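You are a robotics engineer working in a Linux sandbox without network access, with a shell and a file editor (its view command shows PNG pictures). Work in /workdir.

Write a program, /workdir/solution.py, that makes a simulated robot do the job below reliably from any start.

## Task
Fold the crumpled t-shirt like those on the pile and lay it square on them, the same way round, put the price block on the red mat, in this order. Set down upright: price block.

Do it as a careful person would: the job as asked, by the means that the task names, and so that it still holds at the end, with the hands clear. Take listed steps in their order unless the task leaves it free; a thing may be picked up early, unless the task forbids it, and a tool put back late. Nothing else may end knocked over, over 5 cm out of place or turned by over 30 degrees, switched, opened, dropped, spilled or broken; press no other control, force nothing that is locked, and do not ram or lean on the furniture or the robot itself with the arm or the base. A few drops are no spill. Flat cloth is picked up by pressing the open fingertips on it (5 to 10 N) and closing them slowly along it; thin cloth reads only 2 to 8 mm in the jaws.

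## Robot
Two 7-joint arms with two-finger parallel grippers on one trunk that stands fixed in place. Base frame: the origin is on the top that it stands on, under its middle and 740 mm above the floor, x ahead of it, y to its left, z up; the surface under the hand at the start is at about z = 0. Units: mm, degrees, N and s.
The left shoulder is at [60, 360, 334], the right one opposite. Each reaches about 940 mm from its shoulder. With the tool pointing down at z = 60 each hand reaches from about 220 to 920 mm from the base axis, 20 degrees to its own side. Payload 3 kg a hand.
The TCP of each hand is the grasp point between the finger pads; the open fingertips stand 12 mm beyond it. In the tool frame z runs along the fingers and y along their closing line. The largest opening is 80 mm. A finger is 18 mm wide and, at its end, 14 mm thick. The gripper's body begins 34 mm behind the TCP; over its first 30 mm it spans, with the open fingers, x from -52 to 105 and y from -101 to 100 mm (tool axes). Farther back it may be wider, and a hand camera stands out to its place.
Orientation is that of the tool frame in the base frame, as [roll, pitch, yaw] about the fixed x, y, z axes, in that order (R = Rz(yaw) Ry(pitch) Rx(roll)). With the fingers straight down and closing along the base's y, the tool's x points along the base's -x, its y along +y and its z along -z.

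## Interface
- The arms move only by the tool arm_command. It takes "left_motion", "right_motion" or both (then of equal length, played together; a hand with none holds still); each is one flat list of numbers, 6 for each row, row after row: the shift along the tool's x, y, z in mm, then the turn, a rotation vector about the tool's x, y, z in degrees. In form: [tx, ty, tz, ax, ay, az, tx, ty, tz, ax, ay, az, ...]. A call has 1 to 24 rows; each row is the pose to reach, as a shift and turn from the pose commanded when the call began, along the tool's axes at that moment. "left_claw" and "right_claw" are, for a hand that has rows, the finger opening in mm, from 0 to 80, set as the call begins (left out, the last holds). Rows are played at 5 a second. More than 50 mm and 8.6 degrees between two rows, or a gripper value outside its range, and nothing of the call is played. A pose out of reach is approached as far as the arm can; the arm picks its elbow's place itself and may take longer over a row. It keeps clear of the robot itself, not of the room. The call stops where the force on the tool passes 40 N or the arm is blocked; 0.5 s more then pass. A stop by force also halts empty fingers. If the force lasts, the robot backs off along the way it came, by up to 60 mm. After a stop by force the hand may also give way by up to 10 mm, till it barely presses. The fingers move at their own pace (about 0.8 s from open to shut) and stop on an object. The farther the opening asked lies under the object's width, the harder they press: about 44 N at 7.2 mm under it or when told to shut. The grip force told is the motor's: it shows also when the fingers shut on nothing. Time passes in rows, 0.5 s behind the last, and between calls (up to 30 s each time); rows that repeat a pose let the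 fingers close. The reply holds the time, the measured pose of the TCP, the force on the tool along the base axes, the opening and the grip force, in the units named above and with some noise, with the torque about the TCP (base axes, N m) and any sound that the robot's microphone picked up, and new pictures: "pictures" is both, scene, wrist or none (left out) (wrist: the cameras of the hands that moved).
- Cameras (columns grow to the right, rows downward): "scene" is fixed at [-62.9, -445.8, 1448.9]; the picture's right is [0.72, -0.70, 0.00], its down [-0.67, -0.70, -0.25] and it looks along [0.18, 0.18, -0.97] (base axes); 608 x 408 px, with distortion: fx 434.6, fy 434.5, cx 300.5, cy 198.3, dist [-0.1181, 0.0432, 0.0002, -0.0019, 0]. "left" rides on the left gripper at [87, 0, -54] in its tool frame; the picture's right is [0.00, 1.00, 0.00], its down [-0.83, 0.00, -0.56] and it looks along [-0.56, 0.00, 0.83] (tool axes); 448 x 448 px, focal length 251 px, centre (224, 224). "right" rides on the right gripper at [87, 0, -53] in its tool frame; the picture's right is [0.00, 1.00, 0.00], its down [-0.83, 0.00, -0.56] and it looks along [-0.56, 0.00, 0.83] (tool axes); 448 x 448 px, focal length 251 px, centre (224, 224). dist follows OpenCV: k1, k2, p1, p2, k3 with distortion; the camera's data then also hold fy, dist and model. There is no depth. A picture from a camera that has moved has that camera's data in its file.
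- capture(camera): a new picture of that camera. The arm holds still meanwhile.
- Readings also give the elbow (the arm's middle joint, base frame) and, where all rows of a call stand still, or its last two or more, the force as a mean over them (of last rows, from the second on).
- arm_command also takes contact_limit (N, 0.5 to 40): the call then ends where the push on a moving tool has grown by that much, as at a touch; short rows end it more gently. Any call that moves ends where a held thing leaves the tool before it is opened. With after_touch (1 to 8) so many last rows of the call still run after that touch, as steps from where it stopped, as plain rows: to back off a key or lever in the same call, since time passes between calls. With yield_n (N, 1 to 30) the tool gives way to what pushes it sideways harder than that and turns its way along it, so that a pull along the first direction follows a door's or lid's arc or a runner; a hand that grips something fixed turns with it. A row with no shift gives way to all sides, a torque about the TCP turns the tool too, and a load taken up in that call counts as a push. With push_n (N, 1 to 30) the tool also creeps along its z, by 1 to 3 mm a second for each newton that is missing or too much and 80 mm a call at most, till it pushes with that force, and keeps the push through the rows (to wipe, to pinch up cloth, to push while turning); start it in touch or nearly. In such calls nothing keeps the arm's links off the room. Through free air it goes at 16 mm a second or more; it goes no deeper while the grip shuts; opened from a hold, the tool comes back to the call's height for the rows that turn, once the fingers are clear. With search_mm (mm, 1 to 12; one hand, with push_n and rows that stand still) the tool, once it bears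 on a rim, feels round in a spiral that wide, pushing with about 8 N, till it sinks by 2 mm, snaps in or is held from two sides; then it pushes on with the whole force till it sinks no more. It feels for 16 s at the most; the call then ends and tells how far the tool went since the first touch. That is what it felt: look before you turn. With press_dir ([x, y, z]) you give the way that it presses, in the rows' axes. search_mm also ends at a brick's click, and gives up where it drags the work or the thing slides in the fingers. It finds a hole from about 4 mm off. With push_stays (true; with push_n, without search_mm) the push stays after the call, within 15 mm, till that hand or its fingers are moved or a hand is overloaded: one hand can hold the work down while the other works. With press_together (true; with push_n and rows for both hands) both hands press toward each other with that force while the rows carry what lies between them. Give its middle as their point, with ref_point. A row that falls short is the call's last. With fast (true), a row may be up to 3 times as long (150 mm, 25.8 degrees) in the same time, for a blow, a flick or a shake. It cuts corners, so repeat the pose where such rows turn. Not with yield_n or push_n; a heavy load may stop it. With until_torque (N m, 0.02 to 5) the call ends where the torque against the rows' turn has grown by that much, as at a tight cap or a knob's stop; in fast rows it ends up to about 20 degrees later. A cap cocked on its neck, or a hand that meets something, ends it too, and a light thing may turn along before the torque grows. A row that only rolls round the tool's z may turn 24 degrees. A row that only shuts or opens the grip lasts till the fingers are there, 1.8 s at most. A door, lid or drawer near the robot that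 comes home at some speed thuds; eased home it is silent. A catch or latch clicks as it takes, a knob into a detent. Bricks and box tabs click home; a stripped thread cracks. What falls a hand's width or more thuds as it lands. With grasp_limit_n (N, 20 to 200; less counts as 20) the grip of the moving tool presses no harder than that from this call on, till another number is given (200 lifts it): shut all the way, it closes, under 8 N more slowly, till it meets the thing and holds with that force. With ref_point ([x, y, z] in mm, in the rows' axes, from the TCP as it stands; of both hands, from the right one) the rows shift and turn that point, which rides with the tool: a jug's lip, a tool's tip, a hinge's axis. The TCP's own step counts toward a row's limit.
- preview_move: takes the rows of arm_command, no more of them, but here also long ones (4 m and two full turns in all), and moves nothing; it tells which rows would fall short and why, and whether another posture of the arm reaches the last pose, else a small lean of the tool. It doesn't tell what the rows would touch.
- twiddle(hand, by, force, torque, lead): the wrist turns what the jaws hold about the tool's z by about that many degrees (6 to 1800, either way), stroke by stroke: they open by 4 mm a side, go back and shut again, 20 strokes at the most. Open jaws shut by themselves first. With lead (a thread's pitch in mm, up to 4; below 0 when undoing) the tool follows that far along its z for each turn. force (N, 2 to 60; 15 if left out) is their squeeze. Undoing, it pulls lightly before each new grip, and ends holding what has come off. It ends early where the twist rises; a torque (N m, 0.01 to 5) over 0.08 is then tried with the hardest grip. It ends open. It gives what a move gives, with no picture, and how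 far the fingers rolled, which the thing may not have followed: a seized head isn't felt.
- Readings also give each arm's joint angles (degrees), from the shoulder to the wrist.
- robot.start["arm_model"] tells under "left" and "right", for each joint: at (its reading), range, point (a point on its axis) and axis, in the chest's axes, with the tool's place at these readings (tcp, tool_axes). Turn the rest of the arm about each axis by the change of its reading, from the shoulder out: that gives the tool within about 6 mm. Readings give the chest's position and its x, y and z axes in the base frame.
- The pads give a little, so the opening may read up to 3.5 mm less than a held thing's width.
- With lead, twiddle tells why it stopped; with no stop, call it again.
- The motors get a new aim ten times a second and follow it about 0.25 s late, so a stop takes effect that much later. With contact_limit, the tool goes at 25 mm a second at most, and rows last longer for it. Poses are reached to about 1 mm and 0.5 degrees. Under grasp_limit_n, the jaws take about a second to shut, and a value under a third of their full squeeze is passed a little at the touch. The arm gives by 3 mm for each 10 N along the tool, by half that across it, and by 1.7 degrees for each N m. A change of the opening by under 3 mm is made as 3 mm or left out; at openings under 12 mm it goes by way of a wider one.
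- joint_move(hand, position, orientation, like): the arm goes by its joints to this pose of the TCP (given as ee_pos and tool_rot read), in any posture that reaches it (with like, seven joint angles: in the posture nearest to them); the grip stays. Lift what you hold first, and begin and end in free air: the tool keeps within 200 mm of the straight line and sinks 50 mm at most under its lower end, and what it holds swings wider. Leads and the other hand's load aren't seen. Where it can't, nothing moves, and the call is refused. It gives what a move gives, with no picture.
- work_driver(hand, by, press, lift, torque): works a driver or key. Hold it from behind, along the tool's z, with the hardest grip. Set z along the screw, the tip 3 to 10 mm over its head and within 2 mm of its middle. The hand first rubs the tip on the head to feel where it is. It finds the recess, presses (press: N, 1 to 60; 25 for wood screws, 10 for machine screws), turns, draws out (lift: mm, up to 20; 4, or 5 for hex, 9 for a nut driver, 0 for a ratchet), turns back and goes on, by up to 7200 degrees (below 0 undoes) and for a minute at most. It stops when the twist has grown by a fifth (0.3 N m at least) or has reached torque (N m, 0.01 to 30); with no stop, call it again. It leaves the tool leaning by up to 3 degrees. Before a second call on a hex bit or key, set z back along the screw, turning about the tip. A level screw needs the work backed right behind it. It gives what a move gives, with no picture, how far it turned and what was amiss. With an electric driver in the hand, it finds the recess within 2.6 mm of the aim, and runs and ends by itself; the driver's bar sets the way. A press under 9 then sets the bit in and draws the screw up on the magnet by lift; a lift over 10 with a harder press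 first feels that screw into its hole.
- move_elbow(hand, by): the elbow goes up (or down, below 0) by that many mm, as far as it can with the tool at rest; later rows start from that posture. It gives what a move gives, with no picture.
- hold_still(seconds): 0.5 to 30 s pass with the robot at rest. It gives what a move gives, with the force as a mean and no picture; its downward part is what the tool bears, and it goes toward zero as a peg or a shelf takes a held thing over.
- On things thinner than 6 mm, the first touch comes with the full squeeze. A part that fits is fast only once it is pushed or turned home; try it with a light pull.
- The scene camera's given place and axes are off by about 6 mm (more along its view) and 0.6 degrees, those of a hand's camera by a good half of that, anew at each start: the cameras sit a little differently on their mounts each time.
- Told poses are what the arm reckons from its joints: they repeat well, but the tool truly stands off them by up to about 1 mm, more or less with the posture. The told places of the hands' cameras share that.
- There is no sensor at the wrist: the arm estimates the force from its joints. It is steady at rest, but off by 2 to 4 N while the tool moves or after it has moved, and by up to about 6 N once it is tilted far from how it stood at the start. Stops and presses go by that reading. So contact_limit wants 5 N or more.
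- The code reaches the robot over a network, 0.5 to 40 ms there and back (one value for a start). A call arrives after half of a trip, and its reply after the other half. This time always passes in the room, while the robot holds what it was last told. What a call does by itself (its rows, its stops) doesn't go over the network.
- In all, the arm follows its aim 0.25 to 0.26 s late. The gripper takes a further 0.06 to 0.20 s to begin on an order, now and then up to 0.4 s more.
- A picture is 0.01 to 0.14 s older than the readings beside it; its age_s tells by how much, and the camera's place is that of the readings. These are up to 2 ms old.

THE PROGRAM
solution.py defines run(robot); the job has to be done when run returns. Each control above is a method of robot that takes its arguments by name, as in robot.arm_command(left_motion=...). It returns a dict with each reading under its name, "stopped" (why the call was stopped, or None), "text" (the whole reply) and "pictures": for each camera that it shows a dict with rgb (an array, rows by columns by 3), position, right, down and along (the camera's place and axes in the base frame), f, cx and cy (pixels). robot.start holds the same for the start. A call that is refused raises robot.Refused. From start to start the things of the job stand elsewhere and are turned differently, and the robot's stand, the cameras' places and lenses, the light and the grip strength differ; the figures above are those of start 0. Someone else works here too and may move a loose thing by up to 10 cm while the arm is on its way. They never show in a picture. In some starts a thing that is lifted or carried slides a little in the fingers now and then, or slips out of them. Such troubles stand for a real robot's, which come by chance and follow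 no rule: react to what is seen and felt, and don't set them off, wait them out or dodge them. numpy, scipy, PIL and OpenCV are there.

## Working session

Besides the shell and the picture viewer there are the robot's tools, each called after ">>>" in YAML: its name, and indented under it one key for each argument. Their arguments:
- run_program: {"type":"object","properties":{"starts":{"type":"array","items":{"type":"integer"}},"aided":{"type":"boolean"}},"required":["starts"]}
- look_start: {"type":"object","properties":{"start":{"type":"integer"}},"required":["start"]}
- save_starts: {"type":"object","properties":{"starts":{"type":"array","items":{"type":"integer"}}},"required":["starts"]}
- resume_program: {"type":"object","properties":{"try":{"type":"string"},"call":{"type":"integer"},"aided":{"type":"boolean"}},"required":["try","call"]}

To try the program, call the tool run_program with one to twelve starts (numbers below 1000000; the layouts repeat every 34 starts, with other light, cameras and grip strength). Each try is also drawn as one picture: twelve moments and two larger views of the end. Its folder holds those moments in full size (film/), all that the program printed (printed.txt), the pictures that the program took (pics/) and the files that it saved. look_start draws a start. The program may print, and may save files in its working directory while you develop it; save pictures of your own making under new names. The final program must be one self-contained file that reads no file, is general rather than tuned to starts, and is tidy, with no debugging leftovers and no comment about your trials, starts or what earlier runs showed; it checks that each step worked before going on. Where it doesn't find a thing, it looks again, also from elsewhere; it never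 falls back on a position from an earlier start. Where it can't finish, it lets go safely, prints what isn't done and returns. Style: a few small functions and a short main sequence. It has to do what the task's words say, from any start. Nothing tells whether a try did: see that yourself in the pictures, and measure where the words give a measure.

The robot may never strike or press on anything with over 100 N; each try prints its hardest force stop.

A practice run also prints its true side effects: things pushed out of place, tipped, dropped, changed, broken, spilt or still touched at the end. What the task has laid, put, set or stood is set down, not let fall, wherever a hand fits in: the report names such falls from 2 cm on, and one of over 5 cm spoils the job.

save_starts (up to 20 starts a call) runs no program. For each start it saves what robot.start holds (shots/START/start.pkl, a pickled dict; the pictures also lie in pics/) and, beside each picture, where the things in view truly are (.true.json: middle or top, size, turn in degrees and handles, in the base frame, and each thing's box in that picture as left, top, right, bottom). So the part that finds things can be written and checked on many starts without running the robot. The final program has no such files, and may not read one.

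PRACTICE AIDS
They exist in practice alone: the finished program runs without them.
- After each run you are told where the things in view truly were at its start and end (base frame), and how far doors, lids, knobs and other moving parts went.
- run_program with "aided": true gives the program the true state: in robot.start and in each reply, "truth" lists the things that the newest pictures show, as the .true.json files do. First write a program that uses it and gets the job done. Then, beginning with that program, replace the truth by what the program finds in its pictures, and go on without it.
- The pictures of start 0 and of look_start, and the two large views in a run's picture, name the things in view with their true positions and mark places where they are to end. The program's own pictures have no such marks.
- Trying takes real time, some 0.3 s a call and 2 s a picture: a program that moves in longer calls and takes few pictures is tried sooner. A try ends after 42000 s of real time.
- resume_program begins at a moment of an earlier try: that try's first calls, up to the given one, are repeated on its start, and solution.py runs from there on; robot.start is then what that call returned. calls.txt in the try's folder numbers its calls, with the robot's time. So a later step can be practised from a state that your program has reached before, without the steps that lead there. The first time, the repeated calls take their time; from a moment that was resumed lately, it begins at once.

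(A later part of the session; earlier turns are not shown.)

View /workdir/tmp/v_end124.jpg

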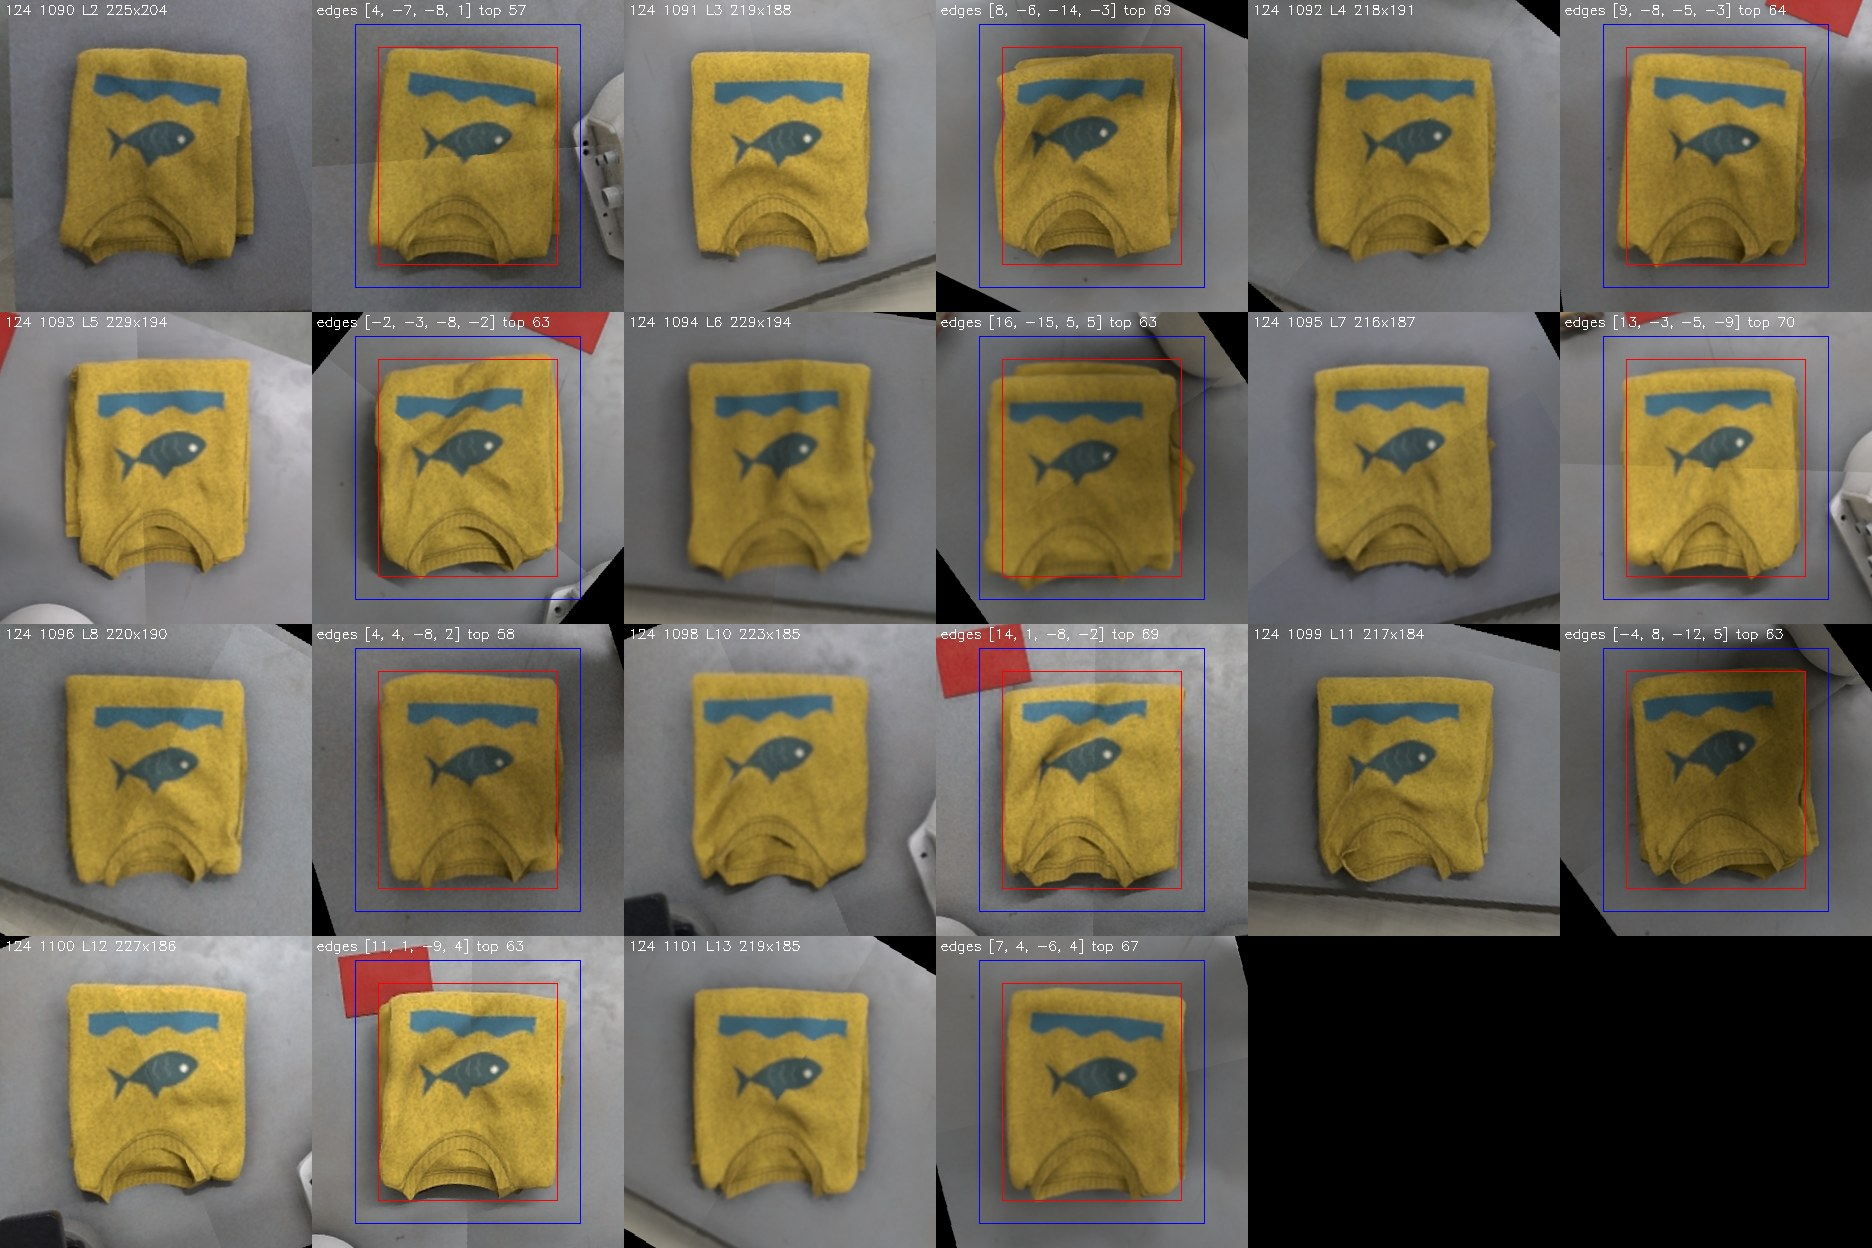

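View /workdir/tmp/v_1097.jpg

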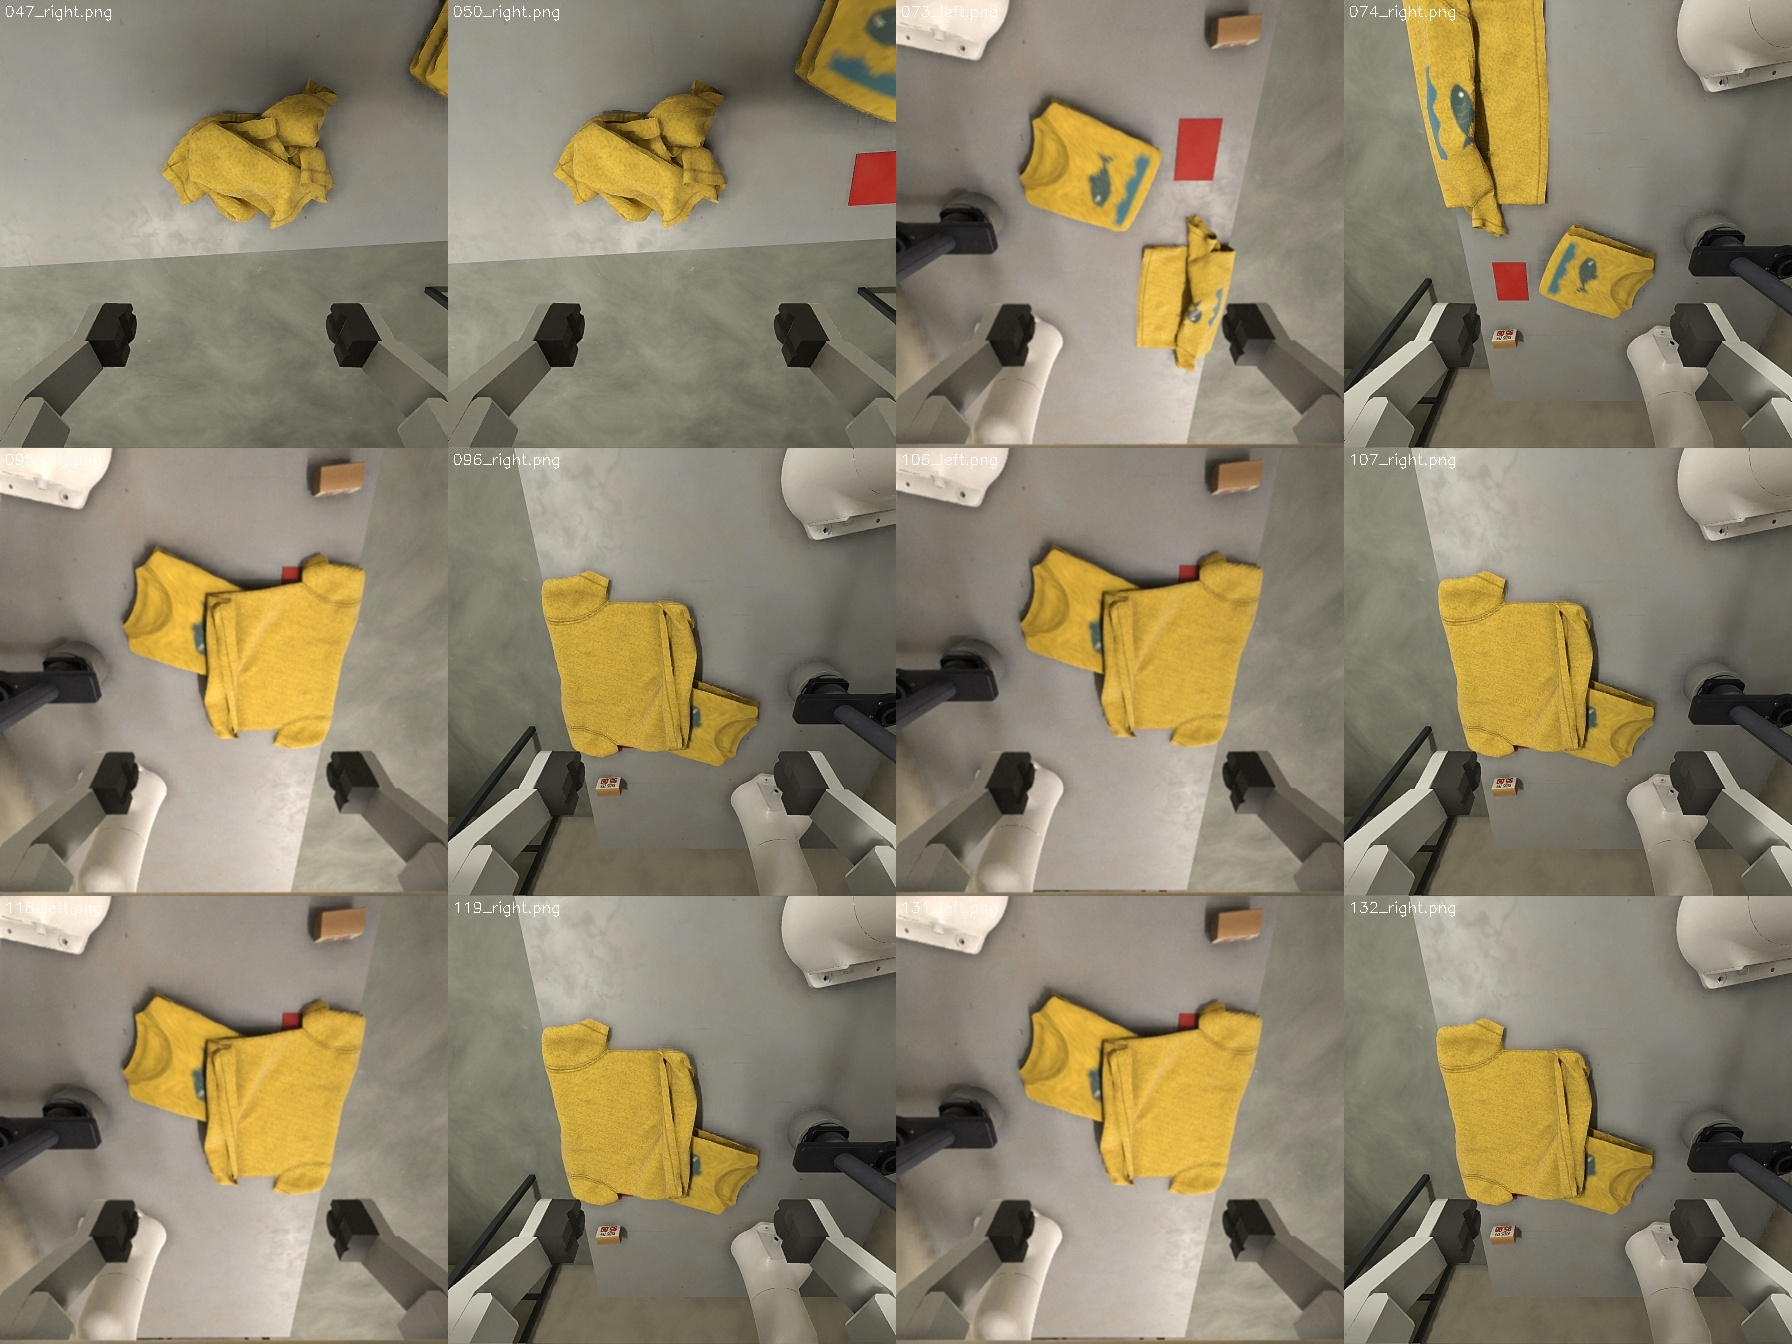

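```bash
cd /workdir && sed -n 62,92p runs/124_start1097/calls.txt | tr '\n' ';' | cut -c1-1200; echo; sed -n 62,84p runs/105_start1063/calls.txt | tr '\n' ';' | cut -c1-900; echo; for r in runs/123_* runs/124_*; do echo -n "${r:14}:$(wc -l < $r/calls.txt)/$(grep -c preview $r/calls.txt) "; done
```

```text
62 118.9 s arm_command;63 120.2 s arm_command;64 125.0 s arm_command;65 128.3 s arm_command;66 132.9 s arm_command;67 137.0 s arm_command;68 138.5 s arm_command;69 139.9 s arm_command;70 140.7 s arm_command;71 142.4 s joint_move;72 145.3 s joint_move;73 145.3 s capture;74 145.3 s capture;75 148.8 s joint_move;76 150.5 s joint_move;77 150.5 s preview_move;78 152.1 s arm_command;79 153.0 s arm_command;80 153.7 s arm_command;81 155.2 s joint_move;82 156.4 s joint_move;83 156.4 s capture;84 156.4 s capture;85 159.9 s joint_move;86 161.7 s joint_move;87 161.7 s preview_move;88 162.8 s arm_command;89 164.3 s arm_command;90 165.4 s arm_command;91 166.2 s arm_command;92 167.5 s joint_move;

62 116.8 s arm_command;63 118.1 s arm_command;64 123.1 s arm_command;65 127.7 s arm_command;66 129.8 s arm_command;67 131.4 s arm_command;68 132.8 s joint_move;69 134.4 s joint_move;70 134.5 s capture;71 134.5 s capture;72 138.9 s joint_move;73 141.3 s joint_move;74 141.3 s preview_move;75 144.5 s arm_command;76 145.2 s arm_command;77 146.5 s arm_command;78 149.5 s arm_command;79 151.6 s arm_command;80 153.2 s arm_command;81 155.9 s joint_move;82 158.2 s joint_move;83 161.2 s joint_move;84 161.3 s capture;

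1078:224/13 1079:192/10 1080:182/10 1081:255/15 1082:223/13 1083:179/10 1084:182/10 1085:226/13 1086:224/13 1087:182/10 1088:183/10 1089:181/10 1090:226/13 1091:211/11 1092:206/11 1093:200/11 1094:202/12 1095:223/13 1096:182/10 1097:109/6 1098:211/11 1099:181/10 1100:187/10 1101:182/10 
```

>>> run_program:
  starts: [1102,1103,1104]

```text
start 1102: the program ran to its end; ended at 330 s after 182 calls; force stops 0; side effects: none; picture: runs/125_start1102/film.png
truly, at the start (base frame, mm): yellow t-shirt middle [204.0, -81.0, 28.0], its own corners (two of the hem, then the upper outer ends) [[138.0, -74.0, 2.0], [182.0, -155.0, 2.0], [217.0, -176.0, 1.0], [146.0, -7.0, 1.0]], the middle of its top edge [305.0, -83.0, 2.0], 20% lying open; price block middle [116.0, -693.0, 17.0], turned 145.0 degrees; red mat top [25.0, -575.0, 3.0], turned -90.0 degrees
truly, at the end (base frame, mm): yellow t-shirt middle [350.0, -538.0, 55.0], its own corners (two of the hem, then the upper outer ends) [[441.0, -546.0, 50.0], [407.0, -598.0, 50.0], [371.0, -507.0, 51.0], [367.0, -457.0, 56.0]], the middle of its top edge [457.0, -581.0, 43.0], 27% lying open; price block middle [26.0, -575.0, 20.0], turned 90.0 degrees; red mat top [25.0, -575.0, 3.0], turned -90.0 degrees
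Done.

start 1103: the program ran to its end; ended at 321 s after 182 calls; force stops 0; side effects: none; picture: runs/125_start1103/film.png
truly, at the start (base frame, mm): yellow t-shirt middle [206.0, -46.0, 28.0], its own corners (two of the hem, then the upper outer ends) [[142.0, -32.0, 2.0], [177.0, -117.0, 2.0], [209.0, -142.0, 1.0], [156.0, 33.0, 1.0]], the middle of its top edge [307.0, -58.0, 2.0], 20% lying open; price block middle [-17.0, -713.0, 17.0], turned -150.0 degrees; red mat top [25.0, -575.0, 3.0], turned -90.0 degrees; folded yellow t-shirt middle [274.0, -512.0, 31.0], turned -77.0 degrees; folded yellow t-shirt middle [284.0, -500.0, 10.0], turned -79.0 degrees
truly, at the end (base frame, mm): yellow t-shirt middle [263.0, -506.0, 55.0], its own corners (two of the hem, then the upper outer ends) [[349.0, -454.0, 53.0], [354.0, -503.0, 50.0], [261.0, -528.0, 46.0], [241.0, -444.0, 63.0]], the middle of its top edge [369.0, -480.0, 49.0], 27% lying open; price block middle [24.0, -573.0, 20.0], turned -90.0 degrees; red mat top [25.0, -575.0, 3.0], turned -90.0 degrees
Done.

start 1104: the program ran to its end; ended at 361 s after 205 calls; force stops 0; side effects: none; picture: runs/125_start1104/film.png
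truly, at the start (base frame, mm): yellow t-shirt middle [181.0, -131.0, 28.0], its own corners (two of the hem, then the upper outer ends) [[116.0, -124.0, 2.0], [158.0, -205.0, 2.0], [192.0, -227.0, 1.0], [124.0, -57.0, 1.0]], the middle of its top edge [282.0, -136.0, 2.0], 20% lying open; price block middle [74.0, -712.0, 17.0], turned -175.0 degrees; red mat top [25.0, -575.0, 3.0], turned -90.0 degrees; folded yellow t-shirt middle [235.0, -560.0, 31.0], turned -92.0 degrees; folded yellow t-shirt middle [245.0, -560.0, 10.0], turned -95.0 degrees
truly, at the end (base frame, mm): yellow t-shirt middle [228.0, -559.0, 54.0], its own corners (two of the hem, then the upper outer ends) [[320.0, -549.0, 55.0], [312.0, -603.0, 51.0], [219.0, -558.0, 47.0], [236.0, -488.0, 55.0]], the middle of its top edge [340.0, -575.0, 44.0], 27% lying open; price block middle [25.0, -578.0, 20.0], turned -120.0 degrees; red mat top [25.0, -575.0, 3.0], turned -90.0 degrees
Done.
```

```bash
cd /workdir && cmp solution.py tmp/final_122.py && echo same; python3 tmp/peep.py 125; python3 tmp/end.py 125
```

```text
same
125_start1102 pile [223. 184.] packet [226. 189.] stack [228. 192.] sticks out [[1, 2], [1, 2]]
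125_start1103 pile [224. 185.] packet [215. 186.] stack [221. 188.] sticks out [[2, 1], [2, 1]]
125_start1104 pile [225. 185.] packet [216. 188.] stack [222. 189.] sticks out [[3, 1], [1, 2]]
125_start1102 whole 227x192 edges [16  0  0  3] Done.
125_start1103 whole 220x188 edges [ 7  5 -8  3] Done.
125_start1104 whole 221x189 edges [ 8 -2 -6 -3] Done.
```

View /workdir/tmp/v.jpg

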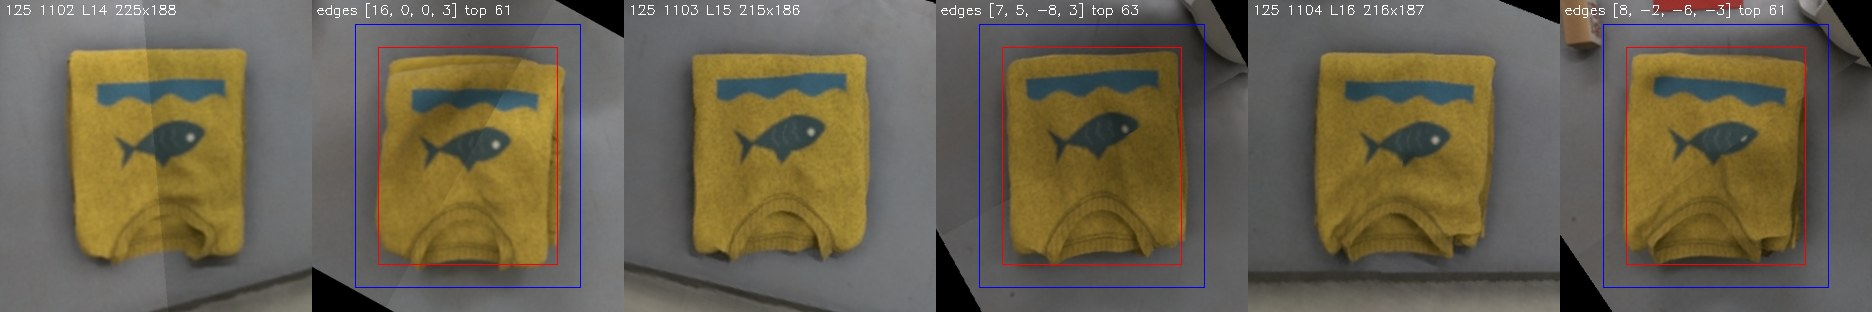

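```bash
cd /workdir && python3 tmp/peep.py 124; cat tmp/end.py; cat tmp/peep.py | head -60; python3 -m py_compile solution.py && echo compiles; grep -n "open(\|truth\|pickle" solution.py | head
```

```text
124_start1090 pile [226. 204.] packet [225. 204.] stack [226. 201.] sticks out [[1, 2], [2, 1]]
124_start1091 pile [223. 183.] packet [219. 188.] stack [213. 197.] sticks out [[2, 2], [3, 5]]
124_start1092 pile [225. 185.] packet [218. 191.] stack [226. 194.] sticks out [[3, 1], [2, 1]]
124_start1093 pile [227. 187.] packet [230. 195.] stack [225. 198.] sticks out [[1, 2], [2, 3]]
124_start1094 pile [224. 192.] packet [229. 194.] stack [241. 217.] sticks out [[4, 2], [14, 3]]
124_start1095 pile [227. 188.] packet [217. 188.] stack [222. 187.] sticks out [[5, 1], [1, 2]]
124_start1096 pile [225. 186.] packet [220. 191.] stack [226. 191.] sticks out [[3, 1], [3, 1]]
124_start1098 pile [225. 184.] packet [224. 186.] stack [214. 192.] sticks out [[2, 1], [2, 1]]
124_start1099 pile [223. 183.] packet [217. 185.] stack [226. 190.] sticks out [[2, 1], [2, 1]]
124_start1100 pile [226. 184.] packet [227. 187.] stack [218. 198.] sticks out [[2, 1], [3, 1]]
124_start1101 pile [225. 186.] packet [220. 185.] stack [224. 192.] sticks out [[2, 1], [2, 2]]
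# end.py RUN.. : without a log: the packet before its last pull and the stack, collar down, with the pile as it was before
exec(open('tmp/t1.py').read().split("if __name__")[0]); exec(open('dev/c_steps.py').read()); log=lambda *a:None
S=312
def upright(P,f,z,half=165,size=S):
    pl=Plan(P,f.origin,half*1.42,cell=1.0,z=z); im=np.clip(pl.rgb*255,0,255).astype(np.uint8)[::-1,::-1,::-1].copy()
    q=np.array([px(pl,p) for p in [f.at(-half,-half),f.at(-half,half),f.at(half,-half)]],np.float32)
    return cv2.warpAffine(im,cv2.getAffineTransform(q,np.float32([(0,0),(size,0),(0,size)])),(size,size))
def meas(P,c,beside=None):
    fo=lambda pl: pl.nearest(pl.cloth()&(beside.gap(pl.xy)>10 if beside else True),c,15000)
    pl=Plan(P,c,230,z=40); top=np.median(pl.heights(110)[fo(pl)]); pl=Plan(P,c,230,z=top-8); return Folded(pl,fo(pl),top)
def aim(P):
    c=np.mean([p['position'][:2]+p['along'][:2]*(p['position'][2]-40)/-p['along'][2] for p in P],0); d=np.mean([p['along'][:2] for p in P],0); return c-40*d/norm(d)
ims=[]
for d in [d for r in sys.argv[1:] for d in sorted(glob.glob(f'runs/{r}*'))]:
    fs=sorted(f for f in glob.glob(d+'/pics/*.png') if '/000_' not in f); Z=[json.load(open(f[:-4]+'.json'))['position'][2] for f in fs]
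    pairs=[]; i=0
    while i<len(fs)-1:
        if fs[i][-9:]==fs[i+1][-9:] and 385<Z[i]<425 and 385<Z[i+1]<425: pairs.append([load(f) for f in fs[i:i+2]]); i+=1
        i+=1
    mo={h:mount_error(load(d+'/pics/000_%s.png'%h)) for h in HANDS}
    try:
        pile=meas(pairs[0],aim(pairs[0]))
        for P in pairs[1:-1]:
            if norm(aim(P)-pile.origin)<110: pile=meas(P,pile.origin)
        pk=meas(pairs[-2],aim(pairs[-2]),pile); whole=meas(pairs[-1],pile.origin)
    except Exception as e: print(d,'--',repr(e)); continue
    im=upright(pairs[-2],pk,pk.top-8); cv2.putText(im,'%s L%d %dx%d'%(d[5:].replace('_start',' '),int(d.split('start')[1])%34,pk.length,pk.width),(4,14),0,.45,(255,255,255),1); ims.append(im)
    im=upright(pairs[-1],pile,whole.top-8); k=S/330
    for e,c in ((0,(0,0,255)),(25,(255,0,0))): cv2.rectangle(im,(int(S/2-(94.5+e)*k),int(S/2-(114.5+e)*k)),(int(S/2+(94.5+e)*k),int(S/2+(114.5+e)*k)),c,1)
    sh=whole.plan.nearest(whole.plan.cloth()&(whole.plan.heights(110)>whole.top-17),pile.origin,15000); lo,hi=np.percentile(pile.of(whole.plan.xy[sh]),[.3,99.7],axis=0)
    off=np.r_[lo+[114.5,94.5],hi-[114.5,94.5]].round().astype(int)
    cv2.putText(im,'edges %s top %d'%(off.tolist(),whole.top),(4,14),0,.45,(255,255,255),1); ims.append(im); print(d[5:],'whole %dx%d'%(whole.length,whole.width),'edges',off,open(d+'/printed.txt').read().strip()[:60])
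sheet(ims,1900)
# peep.py RUN..: size of the top shirt against the pile's, and what sticks out at its sides
exec(open('tmp/end.py').read().split("ims=[]")[0])
ims=[]
for d in [d for r in sys.argv[1:] for d in sorted(glob.glob(f'runs/{r}*'))]:
    fs=sorted(f for f in glob.glob(d+'/pics/*.png') if '/000_' not in f); Z=[json.load(open(f[:-4]+'.json'))['position'][2] for f in fs]
    pairs=[]; i=0
    while i<len(fs)-1:
        if fs[i][-9:]==fs[i+1][-9:] and 385<Z[i]<425 and 385<Z[i+1]<425: pairs.append([load(f) for f in fs[i:i+2]]); i+=1
        i+=1
    try:
        pile=meas(pairs[0],aim(pairs[0]))
        for P in pairs[1:-1]:
            if norm(aim(P)-pile.origin)<110: pile=meas(P,pile.origin)
        pk=meas(pairs[-2],aim(pairs[-2]),pile); whole=meas(pairs[-1],pile.origin)
    except Exception as e: continue
    out=[]
    for f in (pk,whole):
        st=f.of(f.points); o=[]
        for side in (1,-1):
            S_=np.arange(-84,73,6); r=np.array([side*edge(st,0,s,side,4) for s in S_]); k=np.polyfit(S_,r,1)
            keep=r-np.polyval(k,S_)<3; k=np.polyfit(S_[keep],r[keep],1); o.append(round((r-np.polyval(k,S_)).max()))
        out.append(o)
    print(d[5:],'pile',pile.size.round(),'packet',pk.size.round(),'stack',whole.size.round(),'sticks out',out)
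    if d[-4:] in ('1029','1030'): ims.append(upright(pairs[-1],whole,whole.top-8,140,700))
if ims: sheet(ims,1400)
compiles
```

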